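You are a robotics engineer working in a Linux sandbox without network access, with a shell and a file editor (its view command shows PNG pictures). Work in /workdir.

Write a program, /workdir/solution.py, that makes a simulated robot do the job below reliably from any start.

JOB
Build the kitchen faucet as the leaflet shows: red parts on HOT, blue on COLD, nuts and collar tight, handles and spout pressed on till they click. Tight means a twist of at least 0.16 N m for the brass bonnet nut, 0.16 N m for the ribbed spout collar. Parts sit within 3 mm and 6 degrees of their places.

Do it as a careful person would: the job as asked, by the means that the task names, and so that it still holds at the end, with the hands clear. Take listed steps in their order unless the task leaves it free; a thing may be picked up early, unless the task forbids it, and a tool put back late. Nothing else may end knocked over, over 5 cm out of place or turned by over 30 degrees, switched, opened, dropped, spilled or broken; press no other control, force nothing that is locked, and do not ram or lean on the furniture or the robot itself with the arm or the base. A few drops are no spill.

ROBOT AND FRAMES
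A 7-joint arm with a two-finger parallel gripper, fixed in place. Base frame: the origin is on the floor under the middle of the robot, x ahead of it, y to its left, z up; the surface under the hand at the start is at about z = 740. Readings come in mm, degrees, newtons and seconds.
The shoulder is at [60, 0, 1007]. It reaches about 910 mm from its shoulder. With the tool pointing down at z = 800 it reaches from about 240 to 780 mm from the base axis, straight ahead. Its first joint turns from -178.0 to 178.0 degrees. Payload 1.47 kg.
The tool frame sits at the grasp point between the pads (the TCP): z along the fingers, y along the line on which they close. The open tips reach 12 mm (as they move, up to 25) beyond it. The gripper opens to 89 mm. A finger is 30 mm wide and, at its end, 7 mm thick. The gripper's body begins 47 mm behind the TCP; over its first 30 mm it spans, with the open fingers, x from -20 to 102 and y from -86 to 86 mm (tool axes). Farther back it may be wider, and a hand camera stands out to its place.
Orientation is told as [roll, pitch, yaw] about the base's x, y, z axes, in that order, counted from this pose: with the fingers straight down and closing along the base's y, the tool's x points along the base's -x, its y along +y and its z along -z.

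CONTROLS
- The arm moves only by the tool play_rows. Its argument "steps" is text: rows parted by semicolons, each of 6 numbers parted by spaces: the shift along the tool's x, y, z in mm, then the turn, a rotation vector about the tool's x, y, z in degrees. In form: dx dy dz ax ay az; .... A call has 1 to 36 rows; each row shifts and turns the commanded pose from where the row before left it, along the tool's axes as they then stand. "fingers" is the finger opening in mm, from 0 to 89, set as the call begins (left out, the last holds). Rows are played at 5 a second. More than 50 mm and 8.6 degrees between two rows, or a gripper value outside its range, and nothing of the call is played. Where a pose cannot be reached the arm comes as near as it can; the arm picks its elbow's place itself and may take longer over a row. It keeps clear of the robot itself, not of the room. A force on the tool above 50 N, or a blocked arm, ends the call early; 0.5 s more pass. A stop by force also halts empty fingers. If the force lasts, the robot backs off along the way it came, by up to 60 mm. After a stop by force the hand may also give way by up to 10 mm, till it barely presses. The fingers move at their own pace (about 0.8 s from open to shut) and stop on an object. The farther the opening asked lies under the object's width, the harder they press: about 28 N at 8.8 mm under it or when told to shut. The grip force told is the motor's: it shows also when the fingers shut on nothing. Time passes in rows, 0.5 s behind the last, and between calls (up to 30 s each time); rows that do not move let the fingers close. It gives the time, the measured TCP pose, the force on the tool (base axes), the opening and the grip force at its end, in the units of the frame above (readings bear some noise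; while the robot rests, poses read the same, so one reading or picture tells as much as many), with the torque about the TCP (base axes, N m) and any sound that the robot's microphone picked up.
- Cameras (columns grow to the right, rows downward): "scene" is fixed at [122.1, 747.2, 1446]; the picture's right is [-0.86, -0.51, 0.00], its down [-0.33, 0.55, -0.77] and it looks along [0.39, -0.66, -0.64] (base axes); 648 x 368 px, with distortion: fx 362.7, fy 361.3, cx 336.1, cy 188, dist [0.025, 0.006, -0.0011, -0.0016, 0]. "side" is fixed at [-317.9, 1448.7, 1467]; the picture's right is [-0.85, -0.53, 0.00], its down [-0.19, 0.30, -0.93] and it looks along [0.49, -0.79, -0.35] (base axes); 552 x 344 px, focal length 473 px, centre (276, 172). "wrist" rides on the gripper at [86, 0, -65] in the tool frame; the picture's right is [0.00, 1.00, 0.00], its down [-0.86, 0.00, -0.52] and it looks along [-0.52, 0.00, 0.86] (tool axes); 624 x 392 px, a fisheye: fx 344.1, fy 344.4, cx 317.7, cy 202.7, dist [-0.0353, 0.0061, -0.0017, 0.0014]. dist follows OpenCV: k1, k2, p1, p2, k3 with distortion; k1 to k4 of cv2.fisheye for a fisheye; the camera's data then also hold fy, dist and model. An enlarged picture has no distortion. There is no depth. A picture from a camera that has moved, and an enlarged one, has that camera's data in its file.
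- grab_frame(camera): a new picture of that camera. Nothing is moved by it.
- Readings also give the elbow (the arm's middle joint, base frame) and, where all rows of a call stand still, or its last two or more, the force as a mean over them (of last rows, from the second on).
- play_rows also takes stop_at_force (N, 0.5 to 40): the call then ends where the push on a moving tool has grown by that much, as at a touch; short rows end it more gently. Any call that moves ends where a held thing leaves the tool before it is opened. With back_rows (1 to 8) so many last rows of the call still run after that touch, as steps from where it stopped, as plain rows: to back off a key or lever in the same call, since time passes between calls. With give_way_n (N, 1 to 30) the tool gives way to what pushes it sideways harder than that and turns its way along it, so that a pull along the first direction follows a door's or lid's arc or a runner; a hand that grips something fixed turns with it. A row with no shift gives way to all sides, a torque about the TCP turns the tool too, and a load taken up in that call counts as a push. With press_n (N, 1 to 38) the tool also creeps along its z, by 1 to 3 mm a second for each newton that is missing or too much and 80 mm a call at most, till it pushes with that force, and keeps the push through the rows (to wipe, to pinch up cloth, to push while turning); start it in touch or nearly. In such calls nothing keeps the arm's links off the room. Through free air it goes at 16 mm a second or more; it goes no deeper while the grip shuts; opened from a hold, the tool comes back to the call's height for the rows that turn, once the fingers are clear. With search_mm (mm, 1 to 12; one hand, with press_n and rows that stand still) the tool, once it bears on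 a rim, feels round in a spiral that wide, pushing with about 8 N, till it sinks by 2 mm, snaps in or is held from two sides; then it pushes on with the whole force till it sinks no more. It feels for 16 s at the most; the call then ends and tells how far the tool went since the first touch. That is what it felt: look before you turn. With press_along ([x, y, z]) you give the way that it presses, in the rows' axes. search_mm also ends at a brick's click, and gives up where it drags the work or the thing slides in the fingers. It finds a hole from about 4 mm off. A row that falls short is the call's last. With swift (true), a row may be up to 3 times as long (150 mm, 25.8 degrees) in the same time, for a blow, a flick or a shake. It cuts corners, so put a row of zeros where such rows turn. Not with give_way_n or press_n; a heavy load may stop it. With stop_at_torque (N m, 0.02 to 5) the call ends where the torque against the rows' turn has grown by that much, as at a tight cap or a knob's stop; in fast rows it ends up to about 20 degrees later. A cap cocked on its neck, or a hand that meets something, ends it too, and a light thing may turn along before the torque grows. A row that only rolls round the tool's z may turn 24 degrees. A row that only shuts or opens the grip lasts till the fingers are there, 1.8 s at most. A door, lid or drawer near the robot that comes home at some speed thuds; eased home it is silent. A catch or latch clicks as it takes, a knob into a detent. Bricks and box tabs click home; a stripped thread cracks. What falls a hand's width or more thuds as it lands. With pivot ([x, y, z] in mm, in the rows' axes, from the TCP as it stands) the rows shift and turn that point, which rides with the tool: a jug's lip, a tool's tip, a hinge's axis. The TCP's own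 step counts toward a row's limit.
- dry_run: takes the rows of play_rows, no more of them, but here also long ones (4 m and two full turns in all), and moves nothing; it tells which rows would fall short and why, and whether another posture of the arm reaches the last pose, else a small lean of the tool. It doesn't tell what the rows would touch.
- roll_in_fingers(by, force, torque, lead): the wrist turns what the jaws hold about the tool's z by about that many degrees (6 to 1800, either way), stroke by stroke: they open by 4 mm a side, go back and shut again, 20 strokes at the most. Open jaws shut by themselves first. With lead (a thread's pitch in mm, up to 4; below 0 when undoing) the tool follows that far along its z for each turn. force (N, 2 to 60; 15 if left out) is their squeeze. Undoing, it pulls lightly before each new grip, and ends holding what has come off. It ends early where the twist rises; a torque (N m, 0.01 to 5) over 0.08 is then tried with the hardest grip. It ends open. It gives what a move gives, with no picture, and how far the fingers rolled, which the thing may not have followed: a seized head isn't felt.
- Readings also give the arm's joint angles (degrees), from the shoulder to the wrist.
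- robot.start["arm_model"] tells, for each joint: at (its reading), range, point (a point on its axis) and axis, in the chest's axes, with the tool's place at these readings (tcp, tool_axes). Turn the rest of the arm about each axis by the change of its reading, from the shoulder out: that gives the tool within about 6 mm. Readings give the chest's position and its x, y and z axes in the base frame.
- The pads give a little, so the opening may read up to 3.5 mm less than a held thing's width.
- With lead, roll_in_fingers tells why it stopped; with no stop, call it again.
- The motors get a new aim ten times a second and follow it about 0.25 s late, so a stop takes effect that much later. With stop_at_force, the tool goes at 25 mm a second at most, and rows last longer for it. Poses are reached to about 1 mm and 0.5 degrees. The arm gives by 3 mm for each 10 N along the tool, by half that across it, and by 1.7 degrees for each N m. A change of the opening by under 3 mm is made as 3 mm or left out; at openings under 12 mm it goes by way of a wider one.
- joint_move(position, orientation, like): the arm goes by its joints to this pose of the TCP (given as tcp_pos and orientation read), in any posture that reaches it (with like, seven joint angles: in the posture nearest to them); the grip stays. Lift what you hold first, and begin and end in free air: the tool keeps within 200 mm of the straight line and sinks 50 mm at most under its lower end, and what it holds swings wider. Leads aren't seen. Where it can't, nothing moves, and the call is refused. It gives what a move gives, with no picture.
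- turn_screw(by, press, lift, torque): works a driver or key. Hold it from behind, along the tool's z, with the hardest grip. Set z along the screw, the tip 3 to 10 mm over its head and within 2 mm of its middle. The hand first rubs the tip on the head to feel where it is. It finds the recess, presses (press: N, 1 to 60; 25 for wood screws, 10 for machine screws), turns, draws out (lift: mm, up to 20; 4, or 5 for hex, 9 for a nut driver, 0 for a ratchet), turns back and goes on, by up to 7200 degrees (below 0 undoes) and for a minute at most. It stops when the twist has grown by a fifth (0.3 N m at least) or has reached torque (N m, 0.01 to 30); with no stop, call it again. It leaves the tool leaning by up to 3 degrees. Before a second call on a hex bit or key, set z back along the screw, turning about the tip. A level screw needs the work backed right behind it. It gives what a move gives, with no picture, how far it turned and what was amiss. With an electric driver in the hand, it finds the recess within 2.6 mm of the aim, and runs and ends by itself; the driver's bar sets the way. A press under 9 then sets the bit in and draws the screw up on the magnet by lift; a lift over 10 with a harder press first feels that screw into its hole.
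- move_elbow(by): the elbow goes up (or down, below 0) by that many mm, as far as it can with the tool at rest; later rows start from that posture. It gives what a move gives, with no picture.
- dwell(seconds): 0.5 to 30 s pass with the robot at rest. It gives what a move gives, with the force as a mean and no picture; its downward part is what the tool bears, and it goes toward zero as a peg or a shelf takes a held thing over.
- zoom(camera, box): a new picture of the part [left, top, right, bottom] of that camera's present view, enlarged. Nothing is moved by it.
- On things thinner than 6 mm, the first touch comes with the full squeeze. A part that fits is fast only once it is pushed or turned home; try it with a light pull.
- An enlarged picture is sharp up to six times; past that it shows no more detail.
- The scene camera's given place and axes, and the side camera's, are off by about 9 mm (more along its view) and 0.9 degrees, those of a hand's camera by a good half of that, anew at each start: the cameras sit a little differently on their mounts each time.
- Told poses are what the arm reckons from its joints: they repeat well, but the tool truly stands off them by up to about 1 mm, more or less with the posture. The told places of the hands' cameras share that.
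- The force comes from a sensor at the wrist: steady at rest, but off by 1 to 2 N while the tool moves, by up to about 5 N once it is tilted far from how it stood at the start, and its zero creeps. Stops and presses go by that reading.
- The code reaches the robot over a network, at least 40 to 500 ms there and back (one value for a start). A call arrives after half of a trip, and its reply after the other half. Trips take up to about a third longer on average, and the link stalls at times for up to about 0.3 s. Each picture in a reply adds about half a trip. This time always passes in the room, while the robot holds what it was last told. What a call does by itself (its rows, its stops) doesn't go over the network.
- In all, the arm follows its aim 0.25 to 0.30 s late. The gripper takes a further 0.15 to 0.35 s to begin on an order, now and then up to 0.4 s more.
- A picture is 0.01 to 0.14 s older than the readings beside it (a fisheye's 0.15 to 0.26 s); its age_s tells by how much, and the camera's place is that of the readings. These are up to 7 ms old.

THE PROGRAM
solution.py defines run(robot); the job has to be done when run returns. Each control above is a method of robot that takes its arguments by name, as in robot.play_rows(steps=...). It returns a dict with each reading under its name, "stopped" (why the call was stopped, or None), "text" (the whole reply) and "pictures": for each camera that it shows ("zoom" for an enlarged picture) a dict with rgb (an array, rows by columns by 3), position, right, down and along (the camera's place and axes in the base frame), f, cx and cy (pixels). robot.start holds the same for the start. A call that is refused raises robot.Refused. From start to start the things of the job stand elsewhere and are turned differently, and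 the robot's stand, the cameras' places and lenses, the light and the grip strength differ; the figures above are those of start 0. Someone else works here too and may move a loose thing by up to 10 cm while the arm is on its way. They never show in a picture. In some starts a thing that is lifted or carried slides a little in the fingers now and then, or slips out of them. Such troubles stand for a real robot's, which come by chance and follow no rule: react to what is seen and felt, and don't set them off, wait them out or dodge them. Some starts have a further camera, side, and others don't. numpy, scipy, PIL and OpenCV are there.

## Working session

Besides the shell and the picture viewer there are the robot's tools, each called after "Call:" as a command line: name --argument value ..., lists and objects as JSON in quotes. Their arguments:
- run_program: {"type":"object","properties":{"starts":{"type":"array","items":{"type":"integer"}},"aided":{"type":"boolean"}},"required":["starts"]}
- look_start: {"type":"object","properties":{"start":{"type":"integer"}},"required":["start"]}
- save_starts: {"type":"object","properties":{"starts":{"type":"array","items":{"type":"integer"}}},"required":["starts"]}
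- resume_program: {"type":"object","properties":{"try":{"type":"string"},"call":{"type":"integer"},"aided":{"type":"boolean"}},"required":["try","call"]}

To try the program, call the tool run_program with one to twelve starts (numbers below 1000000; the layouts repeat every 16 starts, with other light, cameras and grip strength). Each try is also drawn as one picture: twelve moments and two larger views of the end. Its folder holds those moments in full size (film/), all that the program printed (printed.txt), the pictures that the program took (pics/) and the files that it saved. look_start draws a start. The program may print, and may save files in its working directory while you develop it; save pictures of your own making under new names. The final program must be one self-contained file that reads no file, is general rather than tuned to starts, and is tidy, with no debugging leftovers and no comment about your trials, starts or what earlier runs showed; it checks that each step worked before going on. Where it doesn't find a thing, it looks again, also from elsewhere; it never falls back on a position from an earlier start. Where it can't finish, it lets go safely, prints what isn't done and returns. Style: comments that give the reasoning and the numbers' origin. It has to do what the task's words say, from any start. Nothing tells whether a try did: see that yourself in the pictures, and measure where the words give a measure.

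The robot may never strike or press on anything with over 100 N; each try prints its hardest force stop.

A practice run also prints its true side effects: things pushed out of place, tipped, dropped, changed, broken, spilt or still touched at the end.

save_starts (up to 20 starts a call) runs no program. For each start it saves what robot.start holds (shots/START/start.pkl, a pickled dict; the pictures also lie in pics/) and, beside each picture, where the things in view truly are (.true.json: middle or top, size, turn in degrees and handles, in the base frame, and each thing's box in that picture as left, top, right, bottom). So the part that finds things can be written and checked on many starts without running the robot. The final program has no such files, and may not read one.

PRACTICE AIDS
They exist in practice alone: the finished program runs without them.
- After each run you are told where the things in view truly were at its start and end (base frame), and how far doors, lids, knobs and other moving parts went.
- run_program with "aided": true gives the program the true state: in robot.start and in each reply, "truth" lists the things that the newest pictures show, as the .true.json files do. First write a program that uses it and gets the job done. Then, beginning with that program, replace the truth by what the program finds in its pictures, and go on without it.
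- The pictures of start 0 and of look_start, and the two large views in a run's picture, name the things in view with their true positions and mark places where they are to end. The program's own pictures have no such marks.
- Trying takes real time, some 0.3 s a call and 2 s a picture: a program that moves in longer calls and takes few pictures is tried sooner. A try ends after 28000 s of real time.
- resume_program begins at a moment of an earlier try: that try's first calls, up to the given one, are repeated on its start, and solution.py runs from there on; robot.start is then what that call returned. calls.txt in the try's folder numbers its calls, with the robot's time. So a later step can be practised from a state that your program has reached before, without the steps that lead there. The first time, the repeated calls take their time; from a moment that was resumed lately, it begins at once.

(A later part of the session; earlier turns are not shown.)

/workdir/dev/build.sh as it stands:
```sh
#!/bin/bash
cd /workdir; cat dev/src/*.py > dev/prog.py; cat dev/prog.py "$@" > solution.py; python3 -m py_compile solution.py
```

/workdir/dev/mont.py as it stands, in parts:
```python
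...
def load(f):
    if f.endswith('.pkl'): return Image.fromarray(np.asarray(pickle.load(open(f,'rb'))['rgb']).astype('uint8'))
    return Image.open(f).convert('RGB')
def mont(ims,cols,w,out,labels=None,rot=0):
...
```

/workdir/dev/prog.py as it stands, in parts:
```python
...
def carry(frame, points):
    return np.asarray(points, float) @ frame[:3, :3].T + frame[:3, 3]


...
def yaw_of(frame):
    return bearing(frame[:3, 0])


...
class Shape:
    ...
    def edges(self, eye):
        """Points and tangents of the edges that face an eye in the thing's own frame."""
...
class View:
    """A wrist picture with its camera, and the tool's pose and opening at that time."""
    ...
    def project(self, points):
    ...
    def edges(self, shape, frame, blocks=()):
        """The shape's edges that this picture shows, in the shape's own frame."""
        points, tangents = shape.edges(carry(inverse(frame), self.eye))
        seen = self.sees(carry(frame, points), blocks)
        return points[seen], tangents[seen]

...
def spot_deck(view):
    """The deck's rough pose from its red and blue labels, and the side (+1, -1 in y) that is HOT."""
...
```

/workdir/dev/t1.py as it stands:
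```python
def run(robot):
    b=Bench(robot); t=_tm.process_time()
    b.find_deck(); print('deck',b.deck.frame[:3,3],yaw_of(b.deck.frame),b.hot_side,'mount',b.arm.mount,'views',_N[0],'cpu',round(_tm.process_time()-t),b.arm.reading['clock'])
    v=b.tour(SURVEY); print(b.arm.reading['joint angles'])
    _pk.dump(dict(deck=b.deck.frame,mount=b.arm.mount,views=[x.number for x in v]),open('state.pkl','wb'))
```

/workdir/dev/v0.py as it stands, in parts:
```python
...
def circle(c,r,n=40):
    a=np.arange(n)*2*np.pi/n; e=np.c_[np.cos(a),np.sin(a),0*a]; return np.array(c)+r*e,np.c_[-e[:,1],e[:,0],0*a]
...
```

```bash
cd /workdir && cat dev/src/50_motion.py dev/src/60_bench.py
```

```text
# ---------------------------------------------------------------- moving

class Arm:
    """Plans and plays moves that keep the hand, the arm and what it holds off the known things."""

    def __init__(self, robot, obstacles):
        self.robot, self.obstacles = robot, obstacles
        self.reading = robot.start
        self.kinematics = Kinematics(robot.start)
        self.mount = np.zeros(6)
        self.lens = robot.start['pictures']['wrist']
        self.start = self.pose
        self.load = None        # (thing, its pose in the tool frame)

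    @property
    def pose(self):
        return pose(self.reading['tcp_pos'], turn('xyz', self.reading['orientation']) @ TOLD_ZERO)

    @property
    def gap(self):
        return self.reading['finger_gap']

    def call(self, control, **arguments):
        self.reading = getattr(self.robot, control)(**arguments)
        return self.reading

    # Poses are interpolated round the shoulder, and the heading is counted from the line of
    # reach. So a move neither cuts through the robot nor winds the last joint past its end.

    def polar(self, frame):
        out = frame[:3, 3] - self.kinematics.shoulder
        heading, pitch, roll = Rotation.from_matrix(frame[:3, :3] @ FINGERS_DOWN).as_euler('ZYX', degrees=True)
        return np.array([length(out[:2]), bearing(out), frame[2, 3], wrap(heading - bearing(out)), -pitch, roll])

    def from_polar(self, values):
        reach, azimuth, z, heading, pitch, roll = np.atleast_2d(values).T
        frames = np.tile(np.eye(4), (len(z), 1, 1))
        frames[:, :3, :3] = turn('ZYX', np.c_[azimuth + heading, -pitch, roll]) @ FINGERS_DOWN
        frames[:, :2, 3] = self.kinematics.shoulder[:2] + (reach * [np.cos(np.radians(azimuth)), np.sin(np.radians(azimuth))]).T
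        frames[:, 2, 3] = z
        return frames

    def course(self, stops, step, angle):
        """Poses along some stops (polar), at most `step` mm and `angle` degrees apart."""
        values = []
        for a, b in zip(stops, stops[1:]):
            change = b - a
            way = length([change[0], math.radians(change[1]) * max(a[0], b[0]), change[2]])
            swing = length([change[1] + change[3], change[4], change[5]])
            values += list(np.linspace(a, b, math.ceil(max(way / step, swing / angle, 1e-9)) + 1)[1:])
        return self.from_polar(values)

    def room(self, frames, gap, solids, load=None, joints=None):
        """The least distance to the solids at each pose; of the forearm too if its joints are given."""
        frames, balls = np.asarray(frames), hand_balls(gap)
        if load is not None:
            balls = np.vstack([balls, np.pad(carry(load[1], load[0].shape.skin), ((0, 0), (0, 1)))])
        points = balls[:, :3] @ frames[:, :3, :3].transpose(0, 2, 1) + frames[:, None, :3, 3]
        radii = balls[:, 3]
        if joints is not None:
            wrist, elbow, flange = joints[:, 5], joints[:, 3], frames[:, :3, 3] - 215 * frames[:, :3, 2]
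            links = [wrist + share * (elbow - wrist) for share in np.linspace(0, 1, 8)] + [(wrist + flange) / 2]
            points, radii = np.concatenate([points, np.stack(links, 1)], 1), np.r_[radii, np.full(len(links), 62.0)]
        gaps = [solids.distance(some.reshape(-1, 3)).reshape(len(some), -1)
                for some in np.array_split(points, math.ceil(len(points) / 6))]
        return (np.vstack(gaps) - radii).min(1)

    def clearance(self, frames, gap, solids, load=None):
        """As room(), but -inf where the arm does not reach."""
        _, reached, joints = self.kinematics.solve(frames)
        result = np.full(len(frames), -np.inf)
        if reached.any():
            result[reached] = self.room(np.asarray(frames)[reached], gap, solids, load, joints[reached])
        return result

    def routes(self, a, b):
        """Ways from a to b (polar), the simple and low ones first."""
        yield [a, b]
        lowest = min(a[2], b[2])
        for reach, height in sorted(itertools.product((900, 620, 520, 420), range(860, 1130, 40)),
                                    key=lambda item: item[1] - 0.3 * min(item[0], 700)):
            if height > lowest:
                over_a, over_b = (np.r_[min(p[0], reach), p[1], max(p[2], height), p[3:]] for p in (a, b))
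                yield [a, over_a, over_b, b]
                yield [a, np.r_[a[:2], over_a[2:]], over_a, over_b, np.r_[b[:2], over_b[2:]], b]
        dice = np.random.default_rng(0)
        for _ in range(150):
            vias = [p + dice.uniform((-200, -12, 0, -30, -20, 0), (60, 12, 260, 30, 20, 0)) for p in (a, b)]
            yield [a] + vias + [b]

    def route(self, goal, gap):
        """The first way that keeps 25 mm of room, less only near ends that have less themselves."""
        solids, start = self.obstacles(), self.pose
        at_ends = self.room([start, goal], gap, solids, self.load)
        for stops in self.routes(self.polar(start), self.polar(goal)):
            frames = self.course(stops, 15, 6)
            needed = np.minimum.reduce([np.full(len(frames), 25.0)] + [
                room - 2 + 0.1 * length(frames[:, :3, 3] - end[:3, 3]) for room, end in zip(at_ends, (start, goal))])
            if (self.room(frames[::4], gap, solids, self.load) >= needed[::4]).all():
                if (self.clearance(frames, gap, solids, self.load) >= needed - 4).all():
                    return stops
        raise Trouble('no free way')

    def play(self, frames, **options):
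        """Plays poses as rows. Returns why it was stopped, if it was."""
        for first in range(0, len(frames), 36):
            rows, last = [], self.pose if first == 0 else frames[first - 1]
            for frame in frames[first:first + 36]:
                step = inverse(last) @ frame
                rows.append(np.r_[step[:3, 3], Rotation.from_matrix(step[:3, :3]).as_rotvec(degrees=True)])
                last = frame
            self.call('play_rows', steps='; '.join(' '.join(f'{v:.3f}' for v in row) for row in rows), **options)
            if self.reading['stopped']:
                return self.reading['stopped']
        return None

    def straight(self, goal, step=20.0, **options):
        start = self.pose
        way, angle = apart(start, goal)
        swing = Rotation.from_matrix(start[:3, :3].T @ goal[:3, :3]).as_rotvec()
        shares = np.linspace(0, 1, math.ceil(max(way / step, angle / 5, 1)) + 1)[1:]
        return self.play([pose(start[:3, 3] + share * (goal - start)[:3, 3],
                               start[:3, :3] @ Rotation.from_rotvec(share * swing).as_matrix())
                          for share in shares], **options)

    def travel(self, goal, gap=None):
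        """Goes to a pose by a free way, setting the fingers as it starts."""
        options = {} if gap is None else {'fingers': float(gap)}
        stops = self.route(goal, max(self.gap, gap or 0))
        stopped = self.play(self.course(stops, 35, 8), **options)
        if stopped:
            raise Trouble(f'the move was stopped: {stopped}')
        way, angle = apart(self.pose, goal)
        if way > 40 or angle > 10:
            raise Trouble('the arm fell short')
        if way > 3 or angle > 1.5:
            self.straight(goal)

    def take_posture(self, goal):
        """By the joints, into the posture that the plans assume. Only for free air."""
        angles = self.kinematics.solve([goal])[0][0]
        told = Rotation.from_matrix(goal[:3, :3] @ TOLD_ZERO).as_euler('xyz', degrees=True)
        self.call('joint_move', position=goal[:3, 3].tolist(), orientation=told.tolist(), like=angles.tolist())

    def look(self, points=None):
        """A wrist picture; enlarged round some points if they are given."""
        self.call('dwell', seconds=0.5)         # a picture is up to 0.26 s old
        if points is None:
            picture = self.robot.grab_frame(camera='wrist')['pictures']['wrist']
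        else:
            whole = self.expected_view()
            pixels = whole.project(points)
            middle = np.clip((pixels.min(0) + pixels.max(0)) / 2, 52, whole.size - 52)
            half = max(52, np.ptp(pixels, axis=0).max() / 2 + 4)        # 52: six times, the sharpest
            box = np.r_[np.maximum(middle - half, 0), np.minimum(middle + half, whole.size)]
            picture = self.robot.zoom(camera='wrist', box=[int(v) for v in box])['pictures']['zoom']
        return View(picture, self.pose, self.gap, self.mount)

    def expected_view(self):
        """The camera as it stands now, for working out where things will show."""
        view = View(self.lens, self.pose, self.gap, self.mount)
        view.told = self.pose @ inverse(self.start) @ view.told
        view.set_mount(self.mount)
        return view

    def viewpoint(self, target, distances, cost, blocks=(), gap=89.0):
        """The free and reachable pose of least cost(heading, pitch, way to the eye) that sees the target."""
        azimuth, options = bearing(target - self.kinematics.shoulder), []
        for heading, pitch, aim, distance in itertools.product(spread(150, 30), range(-15, 61, 15), (0, -15), distances):
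            axes = tool_axes(azimuth + heading, pitch)
            back = -axes @ turn('y', -CAMERA_PITCH - aim)[:, 2]
            price = cost(heading, pitch, back) + 0.2 * abs(aim) + 0.1 * abs(distance - distances[0])
            options.append((price, target + distance * back, axes))
        options.sort(key=lambda option: option[0])
        solids, screens = self.obstacles(), Solids(blocks) if len(blocks) else None
        for first in range(0, len(options), 40):
            batch = options[first:first + 40]
            frames = [pose(eye - axes @ CAMERA_PLACE, axes) for _, eye, axes in batch]
            for (_, eye, _), frame, room in zip(batch, frames, self.clearance(frames, gap, solids)):
                if room > 20 and not (screens and screens.hide(target + lattice((-15, 15), (-15, 15)), eye).any()):
                    return frame
        raise Trouble('no place to look from')


def from_above(heading, pitch, back):
    """Cost of a viewpoint: steep views with the wrist little turned are best."""
    return math.degrees(math.acos(min(1, back[2]))) + 0.08 * abs(heading)


# ---------------------------------------------------------------- knowing the bench

class Bench:
    """What stands where, and the looking that finds it out."""

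    def __init__(self, robot):
        self.arm = Arm(robot, self.solids)
        self.things = []
        self.level = NOMINAL_BENCH
        self.deck = self.hot_side = None
        self.mapped = False

    def blocks(self, without=()):
        held = self.arm.load and self.arm.load[0]
        return [b for thing in self.things if thing is not held and thing not in without for b in thing.blocks]

    def solids(self, without=()):
        # Until the tall things are mapped, all is taken to be as tall as the leaflet. After
        # that the bench is set 6 mm low, so that tips meant to be near it do not count as a hit.
        top = self.level + (-6 if self.mapped else SHAPES['leaflet'].height)
        return Solids(self.blocks(without) + [block((0, 0, top - 500), (3000, 3000, 500))])

    def find_deck(self):
        """Sweeps round the robot from high up until the deck shows."""
        arm = self.arm
        here = arm.polar(arm.pose)[1]
        arm.straight(pose(arm.from_polar([400, here, 1130, 0, 0, 0])[0, :3, 3], arm.pose[:3, :3]))
        arm.take_posture(arm.from_polar([400, here, 1130, 0, 30, 0])[0])
        for reach, pitch in ((420, 42), (480, 58)):
            for azimuth in sorted((10, 50, -35, 90, -75), key=lambda a: abs(a - here) + 2 * abs(a)):
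                arm.travel(arm.from_polar([reach, azimuth, 1130, 0, pitch, 0])[0], 89)
                score, frame, side = spot_deck(arm.look())
                if score > 0.35 and self.calibrate(frame):
                    self.hot_side = side
                    return
        raise Trouble('the deck was not found')

    def calibrate(self, frame):
        """Fits the deck's pose and the camera's mount together, from views turned and tilted against each other."""
        arm, shape, views = self.arm, SHAPES['deck'], []
        mount, leeway = np.zeros(6), (20, 20, 20, 0, 0, 5)
        for wanted_heading, wanted_pitch in ((0, 30), (0, 0), (60, 45), (120, 15), (0, 60), (-60, 15), (-120, 0)):
            target = carry(frame, (-20, 0, 15))
            arm.travel(arm.viewpoint(target, (300, 350, 400), lambda heading, pitch, back:
                                     0.5 * abs(heading - wanted_heading) + abs(pitch - wanted_pitch)))
            view = arm.look(carry(frame, lattice((-75, 30), (-140, 140), (0, 35))))
            views.append(view)
            # Each view is first matched by itself, since the mount's error may shift it by 15 mm.
            own, _ = search(shape, [view], turned(frame, spread(2, 1)),
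                            lattice(spread(16, 2), spread(16, 2), spread(12, 4)), grain=2.5)
            own, _ = fit(shape, [view], own, (5, 5, 8, 1, 1, 2), reaches=(2.5, 1.5, 1))
            if agreement(shape, [view], own, lattice())[0] < 0.35:
                views.pop()
                if not views:
                    return False
                continue
            view.matched = view.project(carry(own, shape.points))
            frame, mount = join_views(views, frame, mount)
            arm.mount = mount
        frame, arm.mount = fit(shape, views, frame, leeway, reaches=(1.2, 0.8), mount=mount)
        if len(views) < 4 or agreement(shape, views, frame, lattice())[0] < 0.4:
            arm.mount = np.zeros(6)
            return False
        self.deck = Thing('deck', frame)
        self.things = [self.deck]
        self.level = frame[2, 3] - DECK_HEIGHT
        return True

    def tour(self, spots):
        """Whole pictures from above some spots, given in the deck's frame."""
        views = []
        for x, y in spots:
            target = carry(self.deck.frame, (x, y, -DECK_HEIGHT))
            self.arm.travel(self.arm.viewpoint(target, (390, 440, 500, 560), from_above), 89)
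            views.append(self.arm.look())
        return views


def join_views(views, frame, mount):
    """The deck's pose and the mount that best explain where each view shows the deck."""
    points = SHAPES['deck'].points

    def misses(values):
        now = carry(frame @ upright(*values[:4]), points[::8])
        for view in views:
            view.set_mount(values[4:])
        return np.concatenate([values[4:] / MOUNT_LEEWAY] + [(view.project(now) - view.matched[::8]).ravel() for view in views])

    values = least_squares(misses, np.r_[np.zeros(4), mount], loss='soft_l1', f_scale=2).x
    misses(values)
    return frame @ upright(*values[:4]), values[4:]


SURVEY = ((-140, 280), (-140, 0), (-140, -280), (130, -330), (130, 0), (130, 300))
```

```bash
cd /workdir && ls runs/009_start7 runs/009_start3 && cat runs/009_start7/printed.txt | tail -20; cat runs/009_start7/calls.txt | cut -c1-200 | head -60; cat dev/mont.py; ls shots/7 shots/7/pics
```

```text
runs/009_start3:
calls.txt
film
film.png
pics
printed.txt
solution.py
state.pkl
view001.pkl
view002.pkl
view003.pkl
view004.pkl
view005.pkl
view006.pkl
view007.pkl
view008.pkl
view009.pkl
view010.pkl
view011.pkl
view012.pkl
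view013.pkl
view014.pkl
view015.pkl

runs/009_start7:
calls.txt
film
film.png
pics
printed.txt
solution.py
view001.pkl
view002.pkl
view003.pkl
view004.pkl
view005.pkl
view006.pkl
view007.pkl
view008.pkl
view009.pkl
view010.pkl
Traceback (most recent call last):
  File "solution.py", line 977, in run
    b.find_deck(); print('deck',b.deck.frame[:3,3],yaw_of(b.deck.frame),b.hot_side,'mount',b.arm.mount,'views',_N[0],'cpu',round(_tm.process_time()-t),b.arm.reading['clock'])
    ~~~~~~~~~~~^^
  File "solution.py", line 891, in find_deck
    raise Trouble('the deck was not found')
<run_path>.Trouble: the deck was not found
1 1.2 s play_rows
2 4.7 s joint_move
3 6.3 s play_rows
4 7.4 s dwell
5 7.5 s grab_frame
6 11.8 s play_rows
7 13.0 s dwell
8 13.1 s grab_frame
9 24.1 s play_rows
10 25.2 s dwell
11 25.4 s grab_frame
12 32.8 s play_rows
13 33.9 s dwell
14 34.0 s grab_frame
15 42.7 s play_rows
16 43.5 s play_rows
17 44.6 s dwell
18 44.7 s grab_frame
19 49.6 s play_rows
20 50.7 s dwell
21 50.8 s grab_frame
22 55.6 s play_rows
23 56.7 s dwell
24 56.8 s grab_frame
25 65.5 s play_rows
26 66.6 s dwell
27 66.7 s grab_frame
28 73.7 s play_rows
29 74.8 s dwell
30 74.9 s grab_frame
31 82.9 s play_rows
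32 84.3 s play_rows
33 85.2 s play_rows
34 86.3 s dwell
35 86.4 s grab_frame
import sys,pickle,numpy as np
from PIL import Image,ImageDraw
def load(f):
    if f.endswith('.pkl'): return Image.fromarray(np.asarray(pickle.load(open(f,'rb'))['rgb']).astype('uint8'))
    return Image.open(f).convert('RGB')
def mont(ims,cols,w,out,labels=None,rot=0):
    ims=[(load(i) if isinstance(i,str) else (Image.fromarray(i) if isinstance(i,np.ndarray) else i)) for i in ims]
    ims=[i.rotate(rot).resize((w,int(i.size[1]*w/i.size[0])),Image.LANCZOS) for i in ims]
    h=max(i.size[1] for i in ims); rows=(len(ims)+cols-1)//cols
    M=Image.new('RGB',(w*cols,h*rows))
    for k,i in enumerate(ims):
        if labels: ImageDraw.Draw(i).text((3,3),str(labels[k]),fill=(255,255,0),stroke_width=1,stroke_fill=(0,0,0))
        M.paste(i,((k%cols)*w,(k//cols)*h))
    M.save(out)
if __name__=='__main__':
    cols,w,rot=map(int,sys.argv[1:4]); fs=sys.argv[4:]
    mont(fs,cols,w,'/tmp/a.png',[f.split('/')[-1] for f in fs],rot)
shots/7:
pics
start.pkl

shots/7/pics:
000_scene.json
000_scene.png
000_scene.true.json
000_side.json
000_side.png
000_side.true.json
000_wrist.json
000_wrist.png
000_wrist.true.json
```

```bash
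cd /workdir && cat > dev/util.py <<'EOF'
import sys,pickle,json,glob,os,numpy as np,cv2,time
sys.path.insert(0,'/workdir/dev')
from prog import *
from mont import mont
np.set_printoptions(precision=2,suppress=True,linewidth=200)
def loadview(f,mount=None):
    d=pickle.load(open(f,'rb'))
    pic=dict(rgb=cv2.imdecode(d['png'],1),right=d['told'][:3,0],down=d['told'][:3,1],along=d['told'][:3,2],position=d['told'][:3,3],f=d['focal'][0],fy=d['focal'][1],cx=d['centre'][0],cy=d['centre'][1])
    if d['fisheye'] is not None: pic.update(model='fisheye',dist=d['fisheye'])
    v=View(pic,d['tool'],d['gap'],d['mount'] if mount is None else mount); v.gap=d['gap']; v.extra=d
    return v
def overlay(v,items,scale=1,blocks=()):
    im=cv2.resize(v.rgb,None,fx=scale,fy=scale,interpolation=cv2.INTER_CUBIC).copy()
    for shape,frame in items:
        p,t=v.edges(shape,frame,blocks)
        if len(p):
            for q in v.project(carry(frame,p)):
                cv2.circle(im,(int(((q[0]+.5)*scale-.5)*8),int(((q[1]+.5)*scale-.5)*8)),6,(0,255,0),-1,cv2.LINE_AA,3)
    return im
def truth(start):
    out={}
    for f in glob.glob(f'/workdir/shots/{start%16}/pics/*.true.json'):
        d=json.load(open(f))
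        for t in (d if isinstance(d,list) else d['things']): out.setdefault(t['name'],t)
    return out
EOF
python3 - <<'EOF'
import sys; sys.path.insert(0,'/workdir/dev')
from util import *
vs=[loadview(f) for f in sorted(glob.glob('/workdir/runs/009_start7/view*.pkl'))]
for v in vs:
    s,f,side=spot_deck(v); print(round(s,2), None if f is None else (f[:3,3],yaw_of(f)),side)
mont([v.rgb for v in vs],3,520,'/tmp/a.png',list(range(1,11)))
print(open('/workdir/shots/7/pics/000_scene.true.json').read()[:1500])
EOF
```

```text
0.17 (array([841.4,  92.7, 820. ]), -172.0411837941367) 1
0.26 (array([830.39, -23.75, 820.  ]), -146.90771131249005) 1
0.14 (array([609.35, -19.76, 812.  ]), 146.25003330565) -1
0.18 (array([ 535.98, -209.04,  812.  ]), 99.84277772189854) -1
0.0 None 0
0.16 (array([848.51,  95.25, 812.  ]), -171.98019816028255) 1
0.26 (array([986.84, -59.82, 836.  ]), 18.43494882292202) 1
0.0 None 0
0.0 None 0
0.0 None 0
{"time_s": 0.0, "things": [{"name": "chrome deck plate", "centre": [439.0, 2.0, 746.0], "size": [256.0, 56.0, 12.0], "yaw": -91.0, "tilt": 0, "foot_top_z": [740.0, 752.0], "box": [263, 185, 346, 250]}, {"name": "red valve cartridge", "centre": [705.0, -227.0, 771.0], "size": [20.0, 20.0, 62.0], "yaw": -52.0, "tilt": 0, "foot_top_z": [740.0, 802.0], "box": [446, 191, 457, 212]}, {"name": "chrome bell cover", "centre": [586.0, 260.0, 758.0], "size": [49.0, 49.0, 36.0], "yaw": -56.0, "tilt": 0, "foot_top_z": [740.0, 776.0], "box": [270, 131, 289, 148]}, {"name": "blue valve cartridge", "centre": [659.0, -199.0, 771.0], "size": [20.0, 20.0, 62.0], "yaw": -45.0, "tilt": 0, "foot_top_z": [740.0, 802.0], "box": [425, 193, 435, 216]}, {"name": "chrome bell cover", "centre": [449.0, 353.0, 758.0], "size": [49.0, 49.0, 36.0], "yaw": -97.0, "tilt": 0, "foot_top_z":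 [740.0, 776.0], "box": [208, 136, 229, 156]}, {"name": "brass bonnet nut", "centre": [429.0, 271.0, 747.0], "size": [34.0, 39.0, 15.0], "yaw": 173.0, "tilt": 0, "foot_top_z": [740.0, 755.0], "box": [223, 158, 238, 172]}, {"name": "brass bonnet nut", "centre": [481.0, 207.0, 747.0], "size": [34.0, 39.0, 15.0], "yaw": -143.0, "tilt": 0, "foot_top_z": [740.0, 755.0], "box": [254, 160, 267, 173]}, {"name": "red cross handle", "centre": [357.0, -285.0, 756.0], "size": [58.0, 58.0, 33.0], "yaw": 147.0, "tilt": 0, "foot_top_z": [740.0, 773.0], "box": [357, 297, 389, 327]}, {"name": "blue cross handle", "centre": [481.0, -253.0, 756.
```

View /tmp/a.png

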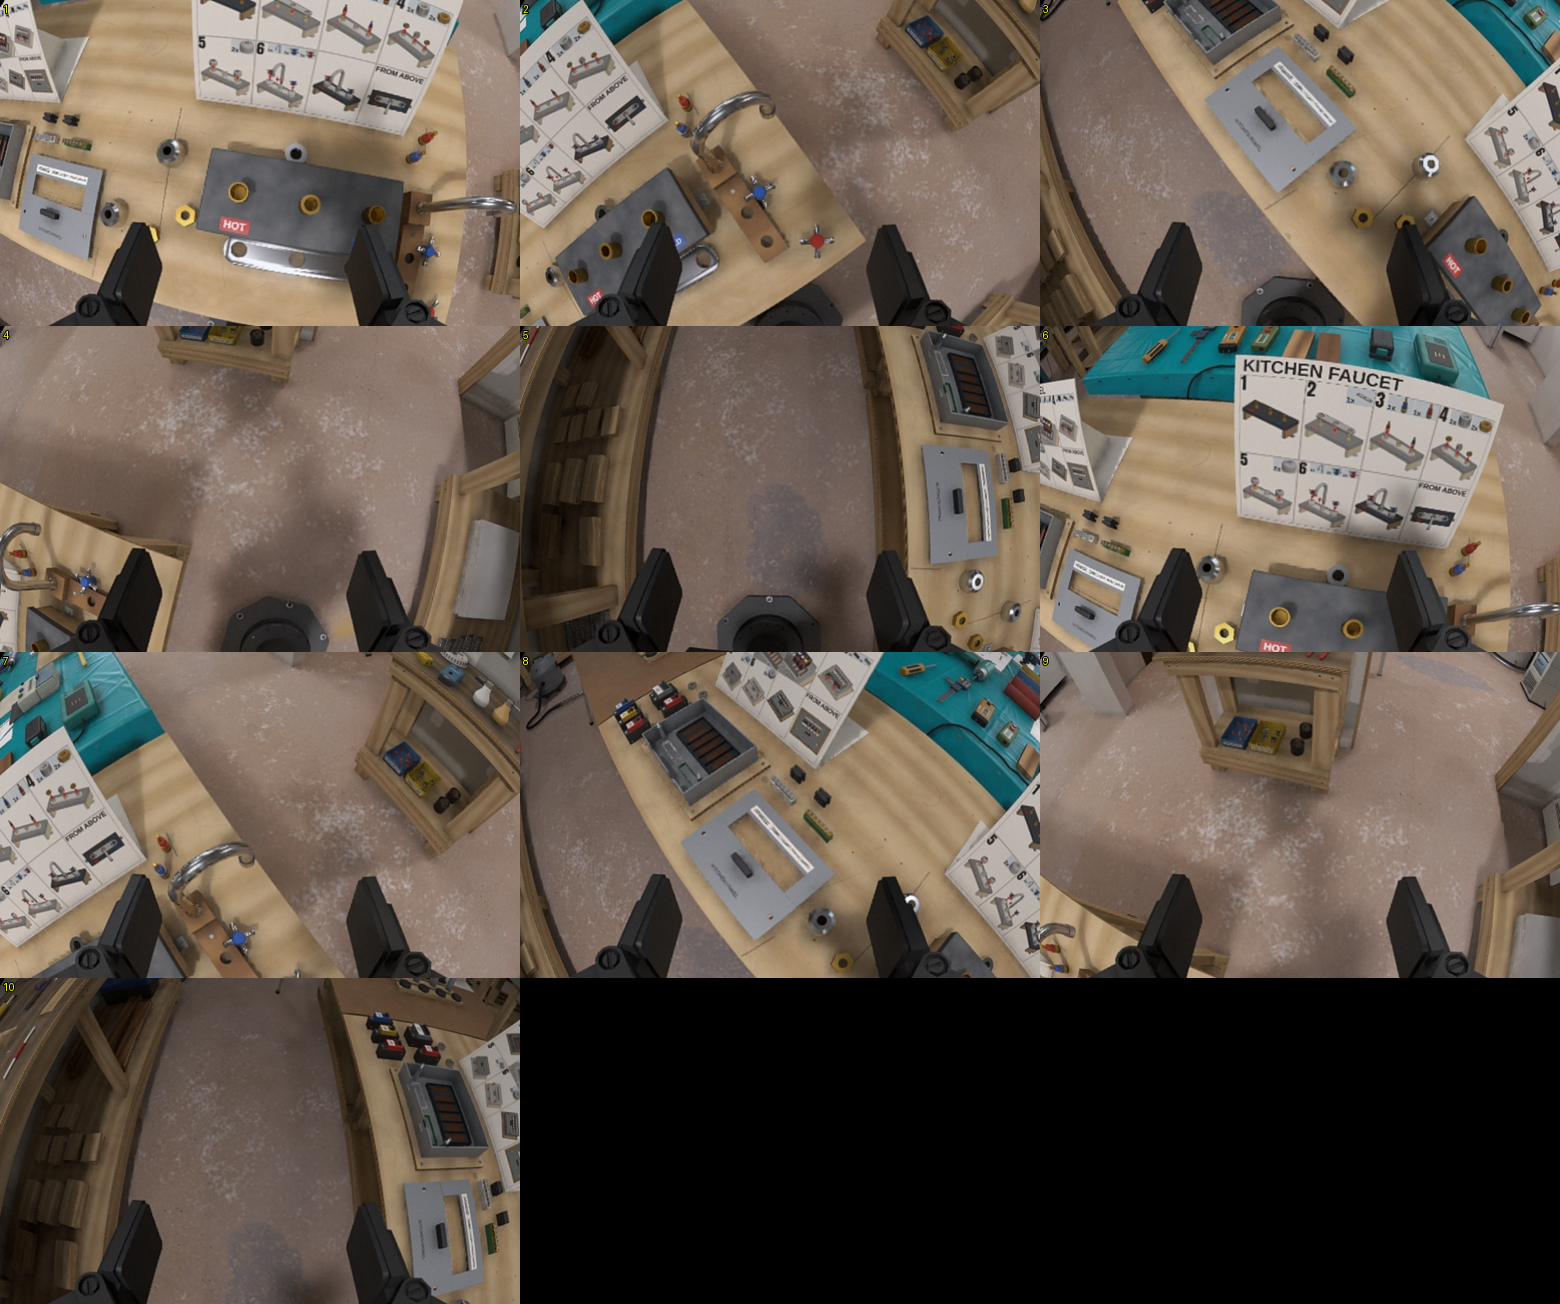

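```bash
cd /workdir && python3 - <<'EOF'
import re
p='dev/src/60_bench.py'; s=open(p).read()
s=s.replace("""        for reach, pitch in ((420, 42), (480, 58)):
            for azimuth in sorted((10, 50, -35, 90, -75), key=lambda a: abs(a - here) + 2 * abs(a)):""",
"""        for reach, pitch, first in ((400, 22, 0), (430, 36, 20), (340, 5, 0)):
            for azimuth in first + np.array([0, 40, -40, 80, -80]):""")
s=s.replace("[400, here, 1130, 0, 30, 0]","[400, here, 1130, 0, 22, 0]")
open(p,'w').write(s)
EOF
dev/build.sh dev/hooks.py dev/t1.py
```

```text
(no output)
```

Call:
run_program --starts '[0,1,2,3,4,5,6,7]' --aided true

```text
start 0: the program ran to its end; ended at 68 s after 44 calls; force stops 0; side effects: none; picture: runs/010_start0/film.png
truly, at the start (base frame, mm): chrome deck plate middle [433.0, 167.0, 746.0], turned -82.0 degrees; red valve cartridge middle [355.0, 69.0, 771.0], turned -26.0 degrees; chrome bell cover middle [376.0, 374.0, 758.0], turned -144.0 degrees; chrome bell cover middle [564.0, 414.0, 758.0], turned -172.0 degrees; brass bonnet nut middle [372.0, 450.0, 747.0], turned -173.0 degrees; brass bonnet nut middle [479.0, 376.0, 747.0], turned 36.0 degrees; red cross handle middle [457.0, -76.0, 756.0], turned -117.0 degrees; blue cross handle middle [418.0, -211.0, 756.0], turned 146.0 degrees; ribbed spout collar middle [609.0, 314.0, 755.0], turned -47.0 degrees; gooseneck spout middle [560.0, -172.0, 847.0], turned 0.0 degrees
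truly, at the end (base frame, mm): chrome deck plate middle [433.0, 167.0, 746.0], turned -82.0 degrees; red valve cartridge middle [355.0, 69.0, 771.0], turned -26.0 degrees; chrome bell cover middle [376.0, 374.0, 758.0], turned -144.0 degrees; blue valve cartridge middle [613.0, -22.0, 771.0], turned 2.0 degrees; chrome bell cover middle [564.0, 414.0, 758.0], turned -172.0 degrees; brass bonnet nut middle [372.0, 450.0, 747.0], turned -173.0 degrees; brass bonnet nut middle [479.0, 376.0, 747.0], turned 36.0 degrees; red cross handle middle [457.0, -76.0, 756.0], turned -117.0 degrees; blue cross handle middle [418.0, -211.0, 756.0], turned 146.0 degrees; ribbed spout collar middle [609.0, 314.0, 755.0], turned -47.0 degrees; gooseneck spout middle [560.0, -172.0, 847.0], turned 0.0 degrees; faucet leaflet middle [767.0, 203.0, 873.0], turned -93.0 degrees; green ground bar middle [570.0, 590.0, 755.0], turned -90.0 degrees; cable grommet middle [620.0, 630.0, 754.0], turned -90.0 degrees; steel panel cover middle [435.0, 617.0, 764.0], turned -90.0 degrees; white neutral bar middle [570.0, 695.0, 755.0], turned -90.0 degrees
deck [529.12 110.03 821.71] -0.12891365775603147 1 mount [ 3.55 -0.75 -7.82 -0.4   0.37  0.18] views 8 cpu 6 40.4
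[20.8, 28.3, 19.4, 71.7, -10.5, 66.6, 5.5]

start 1: the program ran to its end; ended at 71 s after 44 calls; force stops 0; side effects: none; picture: runs/010_start1/film.png
truly, at the start (base frame, mm): chrome deck plate middle [307.0, 155.0, 746.0], turned -95.0 degrees; red valve cartridge middle [563.0, 53.0, 771.0], turned -147.0 degrees; chrome bell cover middle [347.0, 407.0, 758.0], turned -123.0 degrees; blue valve cartridge middle [353.0, -57.0, 771.0], turned -41.0 degrees; chrome bell cover middle [579.0, 471.0, 758.0], turned -77.0 degrees; brass bonnet nut middle [273.0, 456.0, 747.0], turned 19.0 degrees; brass bonnet nut middle [584.0, 334.0, 747.0], turned 41.0 degrees; red cross handle middle [357.0, -187.0, 756.0], turned -145.0 degrees; blue cross handle middle [452.0, -189.0, 756.0], turned 180.0 degrees; ribbed spout collar middle [511.0, 405.0, 755.0], turned -100.0 degrees; gooseneck spout middle [510.0, -172.0, 847.0], turned 0.0 degrees; steel panel cover middle [385.0, 617.0, 764.0], turned -90.0 degrees; green ground bar middle [520.0, 590.0, 755.0], turned -90.0 degrees
truly, at the end (base frame, mm): chrome deck plate middle [307.0, 155.0, 746.0], turned -95.0 degrees; red valve cartridge middle [563.0, 53.0, 771.0], turned -147.0 degrees; chrome bell cover middle [347.0, 407.0, 758.0], turned -123.0 degrees; blue valve cartridge middle [353.0, -57.0, 771.0], turned -41.0 degrees; chrome bell cover middle [579.0, 471.0, 758.0], turned -77.0 degrees; brass bonnet nut middle [273.0, 456.0, 747.0], turned 19.0 degrees; brass bonnet nut middle [584.0, 334.0, 747.0], turned 41.0 degrees; red cross handle middle [357.0, -187.0, 756.0], turned -145.0 degrees; blue cross handle middle [452.0, -189.0, 756.0], turned 180.0 degrees; ribbed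 spout collar middle [511.0, 405.0, 755.0], turned -100.0 degrees; gooseneck spout middle [510.0, -172.0, 847.0], turned 0.0 degrees; green ground bar middle [520.0, 590.0, 755.0], turned -90.0 degrees; cable grommet middle [570.0, 630.0, 754.0], turned -90.0 degrees; steel panel cover middle [385.0, 617.0, 764.0], turned -90.0 degrees; faucet leaflet middle [737.0, 53.0, 873.0], turned -83.0 degrees; white neutral bar middle [520.0, 695.0, 755.0], turned -90.0 degrees
deck [480.56 111.2  821.31] -0.10876520764388678 1 mount [-1.18 -1.44  5.42 -0.54  0.39 -0.77] views 8 cpu 6 41.9
[21.7, 19.0, 18.2, 85.0, -6.7, 62.0, 4.0]

start 2: the program ran to its end; ended at 68 s after 44 calls; force stops 0; side effects: none; picture: runs/010_start2/film.png
truly, at the start (base frame, mm): chrome deck plate middle [241.0, 280.0, 746.0], turned 131.0 degrees; red valve cartridge middle [501.0, 350.0, 771.0], turned 39.0 degrees; chrome bell cover middle [173.0, 750.0, 758.0], turned 157.0 degrees; blue valve cartridge middle [298.0, 335.0, 771.0], turned -17.0 degrees; chrome bell cover middle [7.0, 466.0, 758.0], turned -99.0 degrees; brass bonnet nut middle [330.0, 534.0, 747.0], turned -121.0 degrees; brass bonnet nut middle [116.0, 605.0, 747.0], turned -79.0 degrees; red cross handle middle [485.0, 143.0, 756.0], turned 164.0 degrees; blue cross handle middle [601.0, 381.0, 756.0], turned 127.0 degrees; ribbed spout collar middle [123.0, 453.0, 755.0], turned -129.0 degrees; gooseneck spout middle [553.0, 239.0, 847.0], turned 45.0 degrees
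truly, at the end (base frame, mm): chrome deck plate middle [241.0, 280.0, 746.0], turned 131.0 degrees; red valve cartridge middle [501.0, 350.0, 771.0], turned 39.0 degrees; chrome bell cover middle [173.0, 750.0, 758.0], turned 157.0 degrees; blue valve cartridge middle [298.0, 335.0, 771.0], turned -17.0 degrees; chrome bell cover middle [7.0, 466.0, 758.0], turned -99.0 degrees; brass bonnet nut middle [330.0, 534.0, 747.0], turned -121.0 degrees; brass bonnet nut middle [116.0, 605.0, 747.0], turned -79.0 degrees; red cross handle middle [485.0, 143.0, 756.0], turned 164.0 degrees; blue cross handle middle [601.0, 381.0, 756.0], turned 127.0 degrees; ribbed spout collar middle [123.0, 453.0, 755.0], turned -129.0 degrees; gooseneck spout middle [553.0, 239.0, 847.0], turned 45.0 degrees; faucet leaflet middle [473.0, 661.0, 873.0], turned -50.0 degrees; green ground bar middle [21.0, 785.0, 755.0], turned -45.0 degrees; cable grommet middle [28.0, 849.0, 754.0], turned -45.0 degrees; steel panel cover middle [-93.0, 709.0, 764.0], turned -45.0 degrees; white neutral bar middle [-53.0, 859.0, 755.0], turned -45.0 degrees
deck [332.54 415.86 821.24] 45.030379617958005 1 mount [ 1.58  4.51 -2.93 -0.3  -0.39 -0.13] views 8 cpu 5 40.2
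[54.4, 33.8, 36.9, 67.9, -22.4, 69.6, 10.8]

start 3: the program ran to its end; ended at 75 s after 50 calls; force stops 0; side effects: none; picture: runs/010_start3/film.png
truly, at the start (base frame, mm): chrome deck plate middle [410.0, -289.0, 746.0], turned -127.0 degrees; red valve cartridge middle [460.0, -668.0, 771.0], turned -45.0 degrees; chrome bell cover middle [689.0, -88.0, 758.0], turned -1.0 degrees; blue valve cartridge middle [368.0, -452.0, 771.0], turned -87.0 degrees; chrome bell cover middle [568.0, -191.0, 758.0], turned 34.0 degrees; brass bonnet nut middle [881.0, -274.0, 747.0], turned 130.0 degrees; brass bonnet nut middle [771.0, -160.0, 747.0], turned 147.0 degrees; red cross handle middle [204.0, -472.0, 756.0], turned -13.0 degrees; blue cross handle middle [297.0, -529.0, 756.0], turned -118.0 degrees; ribbed spout collar middle [716.0, -288.0, 755.0], turned 2.0 degrees; gooseneck spout middle [345.0, -588.0, 847.0], turned -45.0 degrees
truly, at the end (base frame, mm): chrome deck plate middle [410.0, -289.0, 746.0], turned -127.0 degrees; red valve cartridge middle [460.0, -668.0, 771.0], turned -45.0 degrees; chrome bell cover middle [689.0, -88.0, 758.0], turned -1.0 degrees; blue valve cartridge middle [368.0, -452.0, 771.0], turned -87.0 degrees; chrome bell cover middle [568.0, -191.0, 758.0], turned 34.0 degrees; brass bonnet nut middle [881.0, -274.0, 747.0], turned 130.0 degrees; brass bonnet nut middle [771.0, -160.0, 747.0], turned 147.0 degrees; red cross handle middle [204.0, -472.0, 756.0], turned -13.0 degrees; blue cross handle middle [297.0, -529.0, 756.0], turned -118.0 degrees; ribbed spout collar middle [716.0, -288.0, 755.0], turned 2.0 degrees; gooseneck spout middle [345.0, -588.0, 847.0], turned -45.0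 degrees; faucet leaflet middle [732.0, -511.0, 873.0], turned -131.0 degrees; green ground bar middle [891.0, -57.0, 755.0], turned -135.0 degrees; cable grommet middle [955.0, -64.0, 754.0], turned -135.0 degrees; steel panel cover middle [815.0, 58.0, 764.0], turned -135.0 degrees
deck [ 523.29 -368.75  821.57] -45.04711091296265 1 mount [ 6.23 -2.36 -4.19 -0.33 -0.09 -0.27] views 10 cpu 6 48.0
[-38.3, 52.5, 53.3, 43.3, -47.0, 67.3, 14.3]

start 4: the program ran to its end; ended at 73 s after 45 calls; force stops 0; side effects: none; picture: runs/010_start4/film.png
truly, at the start (base frame, mm): chrome deck plate middle [192.0, 367.0, 746.0], turned -22.0 degrees; red valve cartridge middle [514.0, 415.0, 771.0], turned -47.0 degrees; chrome bell cover middle [58.0, 486.0, 758.0], turned -18.0 degrees; blue valve cartridge middle [364.0, 273.0, 771.0], turned 60.0 degrees; chrome bell cover middle [117.0, 655.0, 758.0], turned -55.0 degrees; brass bonnet nut middle [205.0, 734.0, 747.0], turned 37.0 degrees; brass bonnet nut middle [316.0, 572.0, 747.0], turned -49.0 degrees; red cross handle middle [293.0, 201.0, 756.0], turned 87.0 degrees; blue cross handle middle [467.0, 179.0, 756.0], turned 83.0 degrees; ribbed spout collar middle [42.0, 575.0, 755.0], turned 128.0 degrees; gooseneck spout middle [517.0, 275.0, 847.0], turned 45.0 degrees; steel panel cover middle [-129.0, 744.0, 764.0], turned -45.0 degrees; green ground bar middle [-14.0, 820.0, 755.0], turned -45.0 degrees
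truly, at the end (base frame, mm): chrome deck plate middle [192.0, 367.0, 746.0], turned -22.0 degrees; red valve cartridge middle [514.0, 415.0, 771.0], turned -47.0 degrees; chrome bell cover middle [58.0, 486.0, 758.0], turned -18.0 degrees; blue valve cartridge middle [364.0, 273.0, 771.0], turned 60.0 degrees; chrome bell cover middle [117.0, 655.0, 758.0], turned -55.0 degrees; brass bonnet nut middle [205.0, 734.0, 747.0], turned 37.0 degrees; brass bonnet nut middle [316.0, 572.0, 747.0], turned -49.0 degrees; red cross handle middle [293.0, 201.0, 756.0], turned 87.0 degrees; blue cross handle middle [467.0, 179.0, 756.0], turned 83.0 degrees; ribbed spout collar middle [42.0, 575.0, 755.0], turned 128.0 degrees; gooseneck spout middle [517.0, 275.0, 847.0], turned 45.0 degrees; green ground bar middle [-14.0, 820.0, 755.0], turned -45.0 degrees; cable grommet middle [-7.0, 884.0, 754.0], turned -45.0 degrees; faucet leaflet middle [500.0, 640.0, 873.0], turned -42.0 degrees; steel panel cover middle [-129.0, 744.0, 764.0], turned -45.0 degrees; white neutral bar middle [-89.0, 894.0, 755.0], turned -45.0 degrees
deck [295.52 451.89 821.75] 44.92816695263422 1 mount [-0.02  1.58 -0.81 -0.39 -0.09  0.07] views 8 cpu 6 45.8
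[65.1, 41.7, 31.7, 53.5, -22.6, 74.7, 8.8]

start 5: the program ran to its end; ended at 83 s after 44 calls; force stops 0; side effects: none; picture: runs/010_start5/film.png
truly, at the start (base frame, mm): chrome deck plate middle [215.0, 293.0, 746.0], turned 133.0 degrees; red valve cartridge middle [409.0, 233.0, 771.0], turned 27.0 degrees; chrome bell cover middle [270.0, 669.0, 758.0], turned -164.0 degrees; blue valve cartridge middle [277.0, 361.0, 771.0], turned 104.0 degrees; chrome bell cover middle [167.0, 479.0, 758.0], turned -39.0 degrees; brass bonnet nut middle [62.0, 492.0, 747.0], turned 146.0 degrees; brass bonnet nut middle [104.0, 429.0, 747.0], turned -41.0 degrees; red cross handle middle [446.0, 38.0, 756.0], turned -21.0 degrees; blue cross handle middle [588.0, 104.0, 756.0], turned 122.0 degrees; ribbed spout collar middle [111.0, 528.0, 755.0], turned 127.0 degrees; gooseneck spout middle [624.0, 169.0, 847.0], turned 45.0 degrees; steel panel cover middle [-23.0, 638.0, 764.0], turned -45.0 degrees
truly, at the end (base frame, mm): chrome deck plate middle [215.0, 293.0, 746.0], turned 133.0 degrees; red valve cartridge middle [409.0, 233.0, 771.0], turned 27.0 degrees; chrome bell cover middle [270.0, 669.0, 758.0], turned -164.0 degrees; blue valve cartridge middle [277.0, 361.0, 771.0], turned 104.0 degrees; chrome bell cover middle [167.0, 479.0, 758.0], turned -39.0 degrees; brass bonnet nut middle [62.0, 492.0, 747.0], turned 146.0 degrees; brass bonnet nut middle [104.0, 429.0, 747.0], turned -41.0 degrees; red cross handle middle [446.0, 38.0, 756.0], turned -21.0 degrees; blue cross handle middle [588.0, 104.0, 756.0], turned 122.0 degrees; ribbed spout collar middle [111.0, 528.0, 755.0], turned 127.0 degrees; gooseneck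 spout middle [624.0, 169.0, 847.0], turned 45.0 degrees; green ground bar middle [92.0, 714.0, 755.0], turned -45.0 degrees; faucet leaflet middle [558.0, 559.0, 873.0], turned -34.0 degrees; cable grommet middle [99.0, 778.0, 754.0], turned -45.0 degrees; steel panel cover middle [-23.0, 638.0, 764.0], turned -45.0 degrees; white neutral bar middle [18.0, 788.0, 755.0], turned -45.0 degrees
deck [403.52 348.07 821.41] 44.74543360253643 1 mount [-0.04 -4.9   9.4  -0.38 -0.4  -0.13] views 8 cpu 6 49.2
[48.8, 20.6, 27.5, 84.2, -11.0, 62.6, 6.4]

start 6: the program ran to its end; ended at 88 s after 44 calls; force stops 0; side effects: none; picture: runs/010_start6/film.png
truly, at the start (base frame, mm): chrome deck plate middle [293.0, 424.0, 746.0], turned -18.0 degrees; red valve cartridge middle [410.0, 243.0, 771.0], turned 175.0 degrees; chrome bell cover middle [37.0, 588.0, 758.0], turned -64.0 degrees; chrome bell cover middle [194.0, 637.0, 758.0], turned -102.0 degrees; brass bonnet nut middle [135.0, 561.0, 747.0], turned 178.0 degrees; brass bonnet nut middle [184.0, 796.0, 747.0], turned -156.0 degrees; red cross handle middle [564.0, 239.0, 756.0], turned 175.0 degrees; blue cross handle middle [650.0, 414.0, 756.0], turned 108.0 degrees; ribbed spout collar middle [357.0, 650.0, 755.0], turned -82.0 degrees; gooseneck spout middle [624.0, 310.0, 847.0], turned 45.0 degrees; faucet leaflet middle [551.0, 716.0, 873.0], turned -49.0 degrees
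truly, at the end (base frame, mm): chrome deck plate middle [293.0, 424.0, 746.0], turned -18.0 degrees; red valve cartridge middle [410.0, 243.0, 771.0], turned 175.0 degrees; chrome bell cover middle [37.0, 588.0, 758.0], turned -64.0 degrees; blue valve cartridge middle [536.0, 472.0, 771.0], turned 70.0 degrees; chrome bell cover middle [194.0, 637.0, 758.0], turned -102.0 degrees; brass bonnet nut middle [135.0, 561.0, 747.0], turned 178.0 degrees; brass bonnet nut middle [184.0, 796.0, 747.0], turned -156.0 degrees; red cross handle middle [564.0, 239.0, 756.0], turned 175.0 degrees; blue cross handle middle [650.0, 414.0, 756.0], turned 108.0 degrees; ribbed spout collar middle [357.0, 650.0, 755.0], turned -82.0 degrees; gooseneck spout middle [624.0, 310.0, 847.0], turned 45.0 degrees; faucet leaflet middle [551.0, 716.0, 873.0], turned -49.0 degrees; green ground bar middle [92.0, 856.0, 755.0], turned -45.0 degrees; cable grommet middle [99.0, 919.0, 754.0], turned -45.0 degrees; steel panel cover middle [-23.0, 779.0, 764.0], turned -45.0 degrees
deck [403.59 486.51 821.4 ] 44.97722471293802 1 mount [-0.93  1.62 -9.21  0.31 -0.56  0.71] views 8 cpu 6 53.2
[37.1, 21.3, 40.8, 99.9, -31.7, 20.4, 21.3]

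start 7: the program ran to its end; ended at 66 s after 44 calls; force stops 0; side effects: none; picture: runs/010_start7/film.png
truly, at the start (base frame, mm): chrome deck plate middle [439.0, 2.0, 746.0], turned -91.0 degrees; red valve cartridge middle [705.0, -227.0, 771.0], turned -52.0 degrees; chrome bell cover middle [586.0, 260.0, 758.0], turned -56.0 degrees; blue valve cartridge middle [659.0, -199.0, 771.0], turned -45.0 degrees; chrome bell cover middle [449.0, 353.0, 758.0], turned -97.0 degrees; brass bonnet nut middle [429.0, 271.0, 747.0], turned 173.0 degrees; brass bonnet nut middle [481.0, 207.0, 747.0], turned -143.0 degrees; red cross handle middle [357.0, -285.0, 756.0], turned 147.0 degrees; blue cross handle middle [481.0, -253.0, 756.0], turned -8.0 degrees; gooseneck spout middle [560.0, -272.0, 847.0], turned 0.0 degrees
truly, at the end (base frame, mm): chrome deck plate middle [439.0, 2.0, 746.0], turned -91.0 degrees; red valve cartridge middle [705.0, -227.0, 771.0], turned -52.0 degrees; chrome bell cover middle [586.0, 260.0, 758.0], turned -56.0 degrees; blue valve cartridge middle [659.0, -199.0, 771.0], turned -45.0 degrees; chrome bell cover middle [449.0, 353.0, 758.0], turned -97.0 degrees; brass bonnet nut middle [429.0, 271.0, 747.0], turned 173.0 degrees; brass bonnet nut middle [481.0, 207.0, 747.0], turned -143.0 degrees; red cross handle middle [357.0, -285.0, 756.0], turned 147.0 degrees; blue cross handle middle [481.0, -253.0, 756.0], turned -8.0 degrees; ribbed spout collar middle [620.0, 35.0, 755.0], turned -47.0 degrees; gooseneck spout middle [560.0, -272.0, 847.0], turned 0.0 degrees; green ground bar middle [570.0, 490.0, 755.0], turned -90.0 degrees; cable grommet middle [620.0, 530.0, 754.0], turned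 -90.0 degrees; faucet leaflet middle [800.0, 30.0, 873.0], turned -90.0 degrees; steel panel cover middle [435.0, 517.0, 764.0], turned -90.0 degrees; white neutral bar middle [570.0, 595.0, 755.0], turned -90.0 degrees
deck [528.47  11.09 821.23] 0.19740202205133314 1 mount [  3.78  -1.79 -11.63  -0.43   0.52  -0.35] views 8 cpu 6 37.7
[8.3, 15.9, 22.6, 89.5, -7.4, 60.6, 4.6]
```

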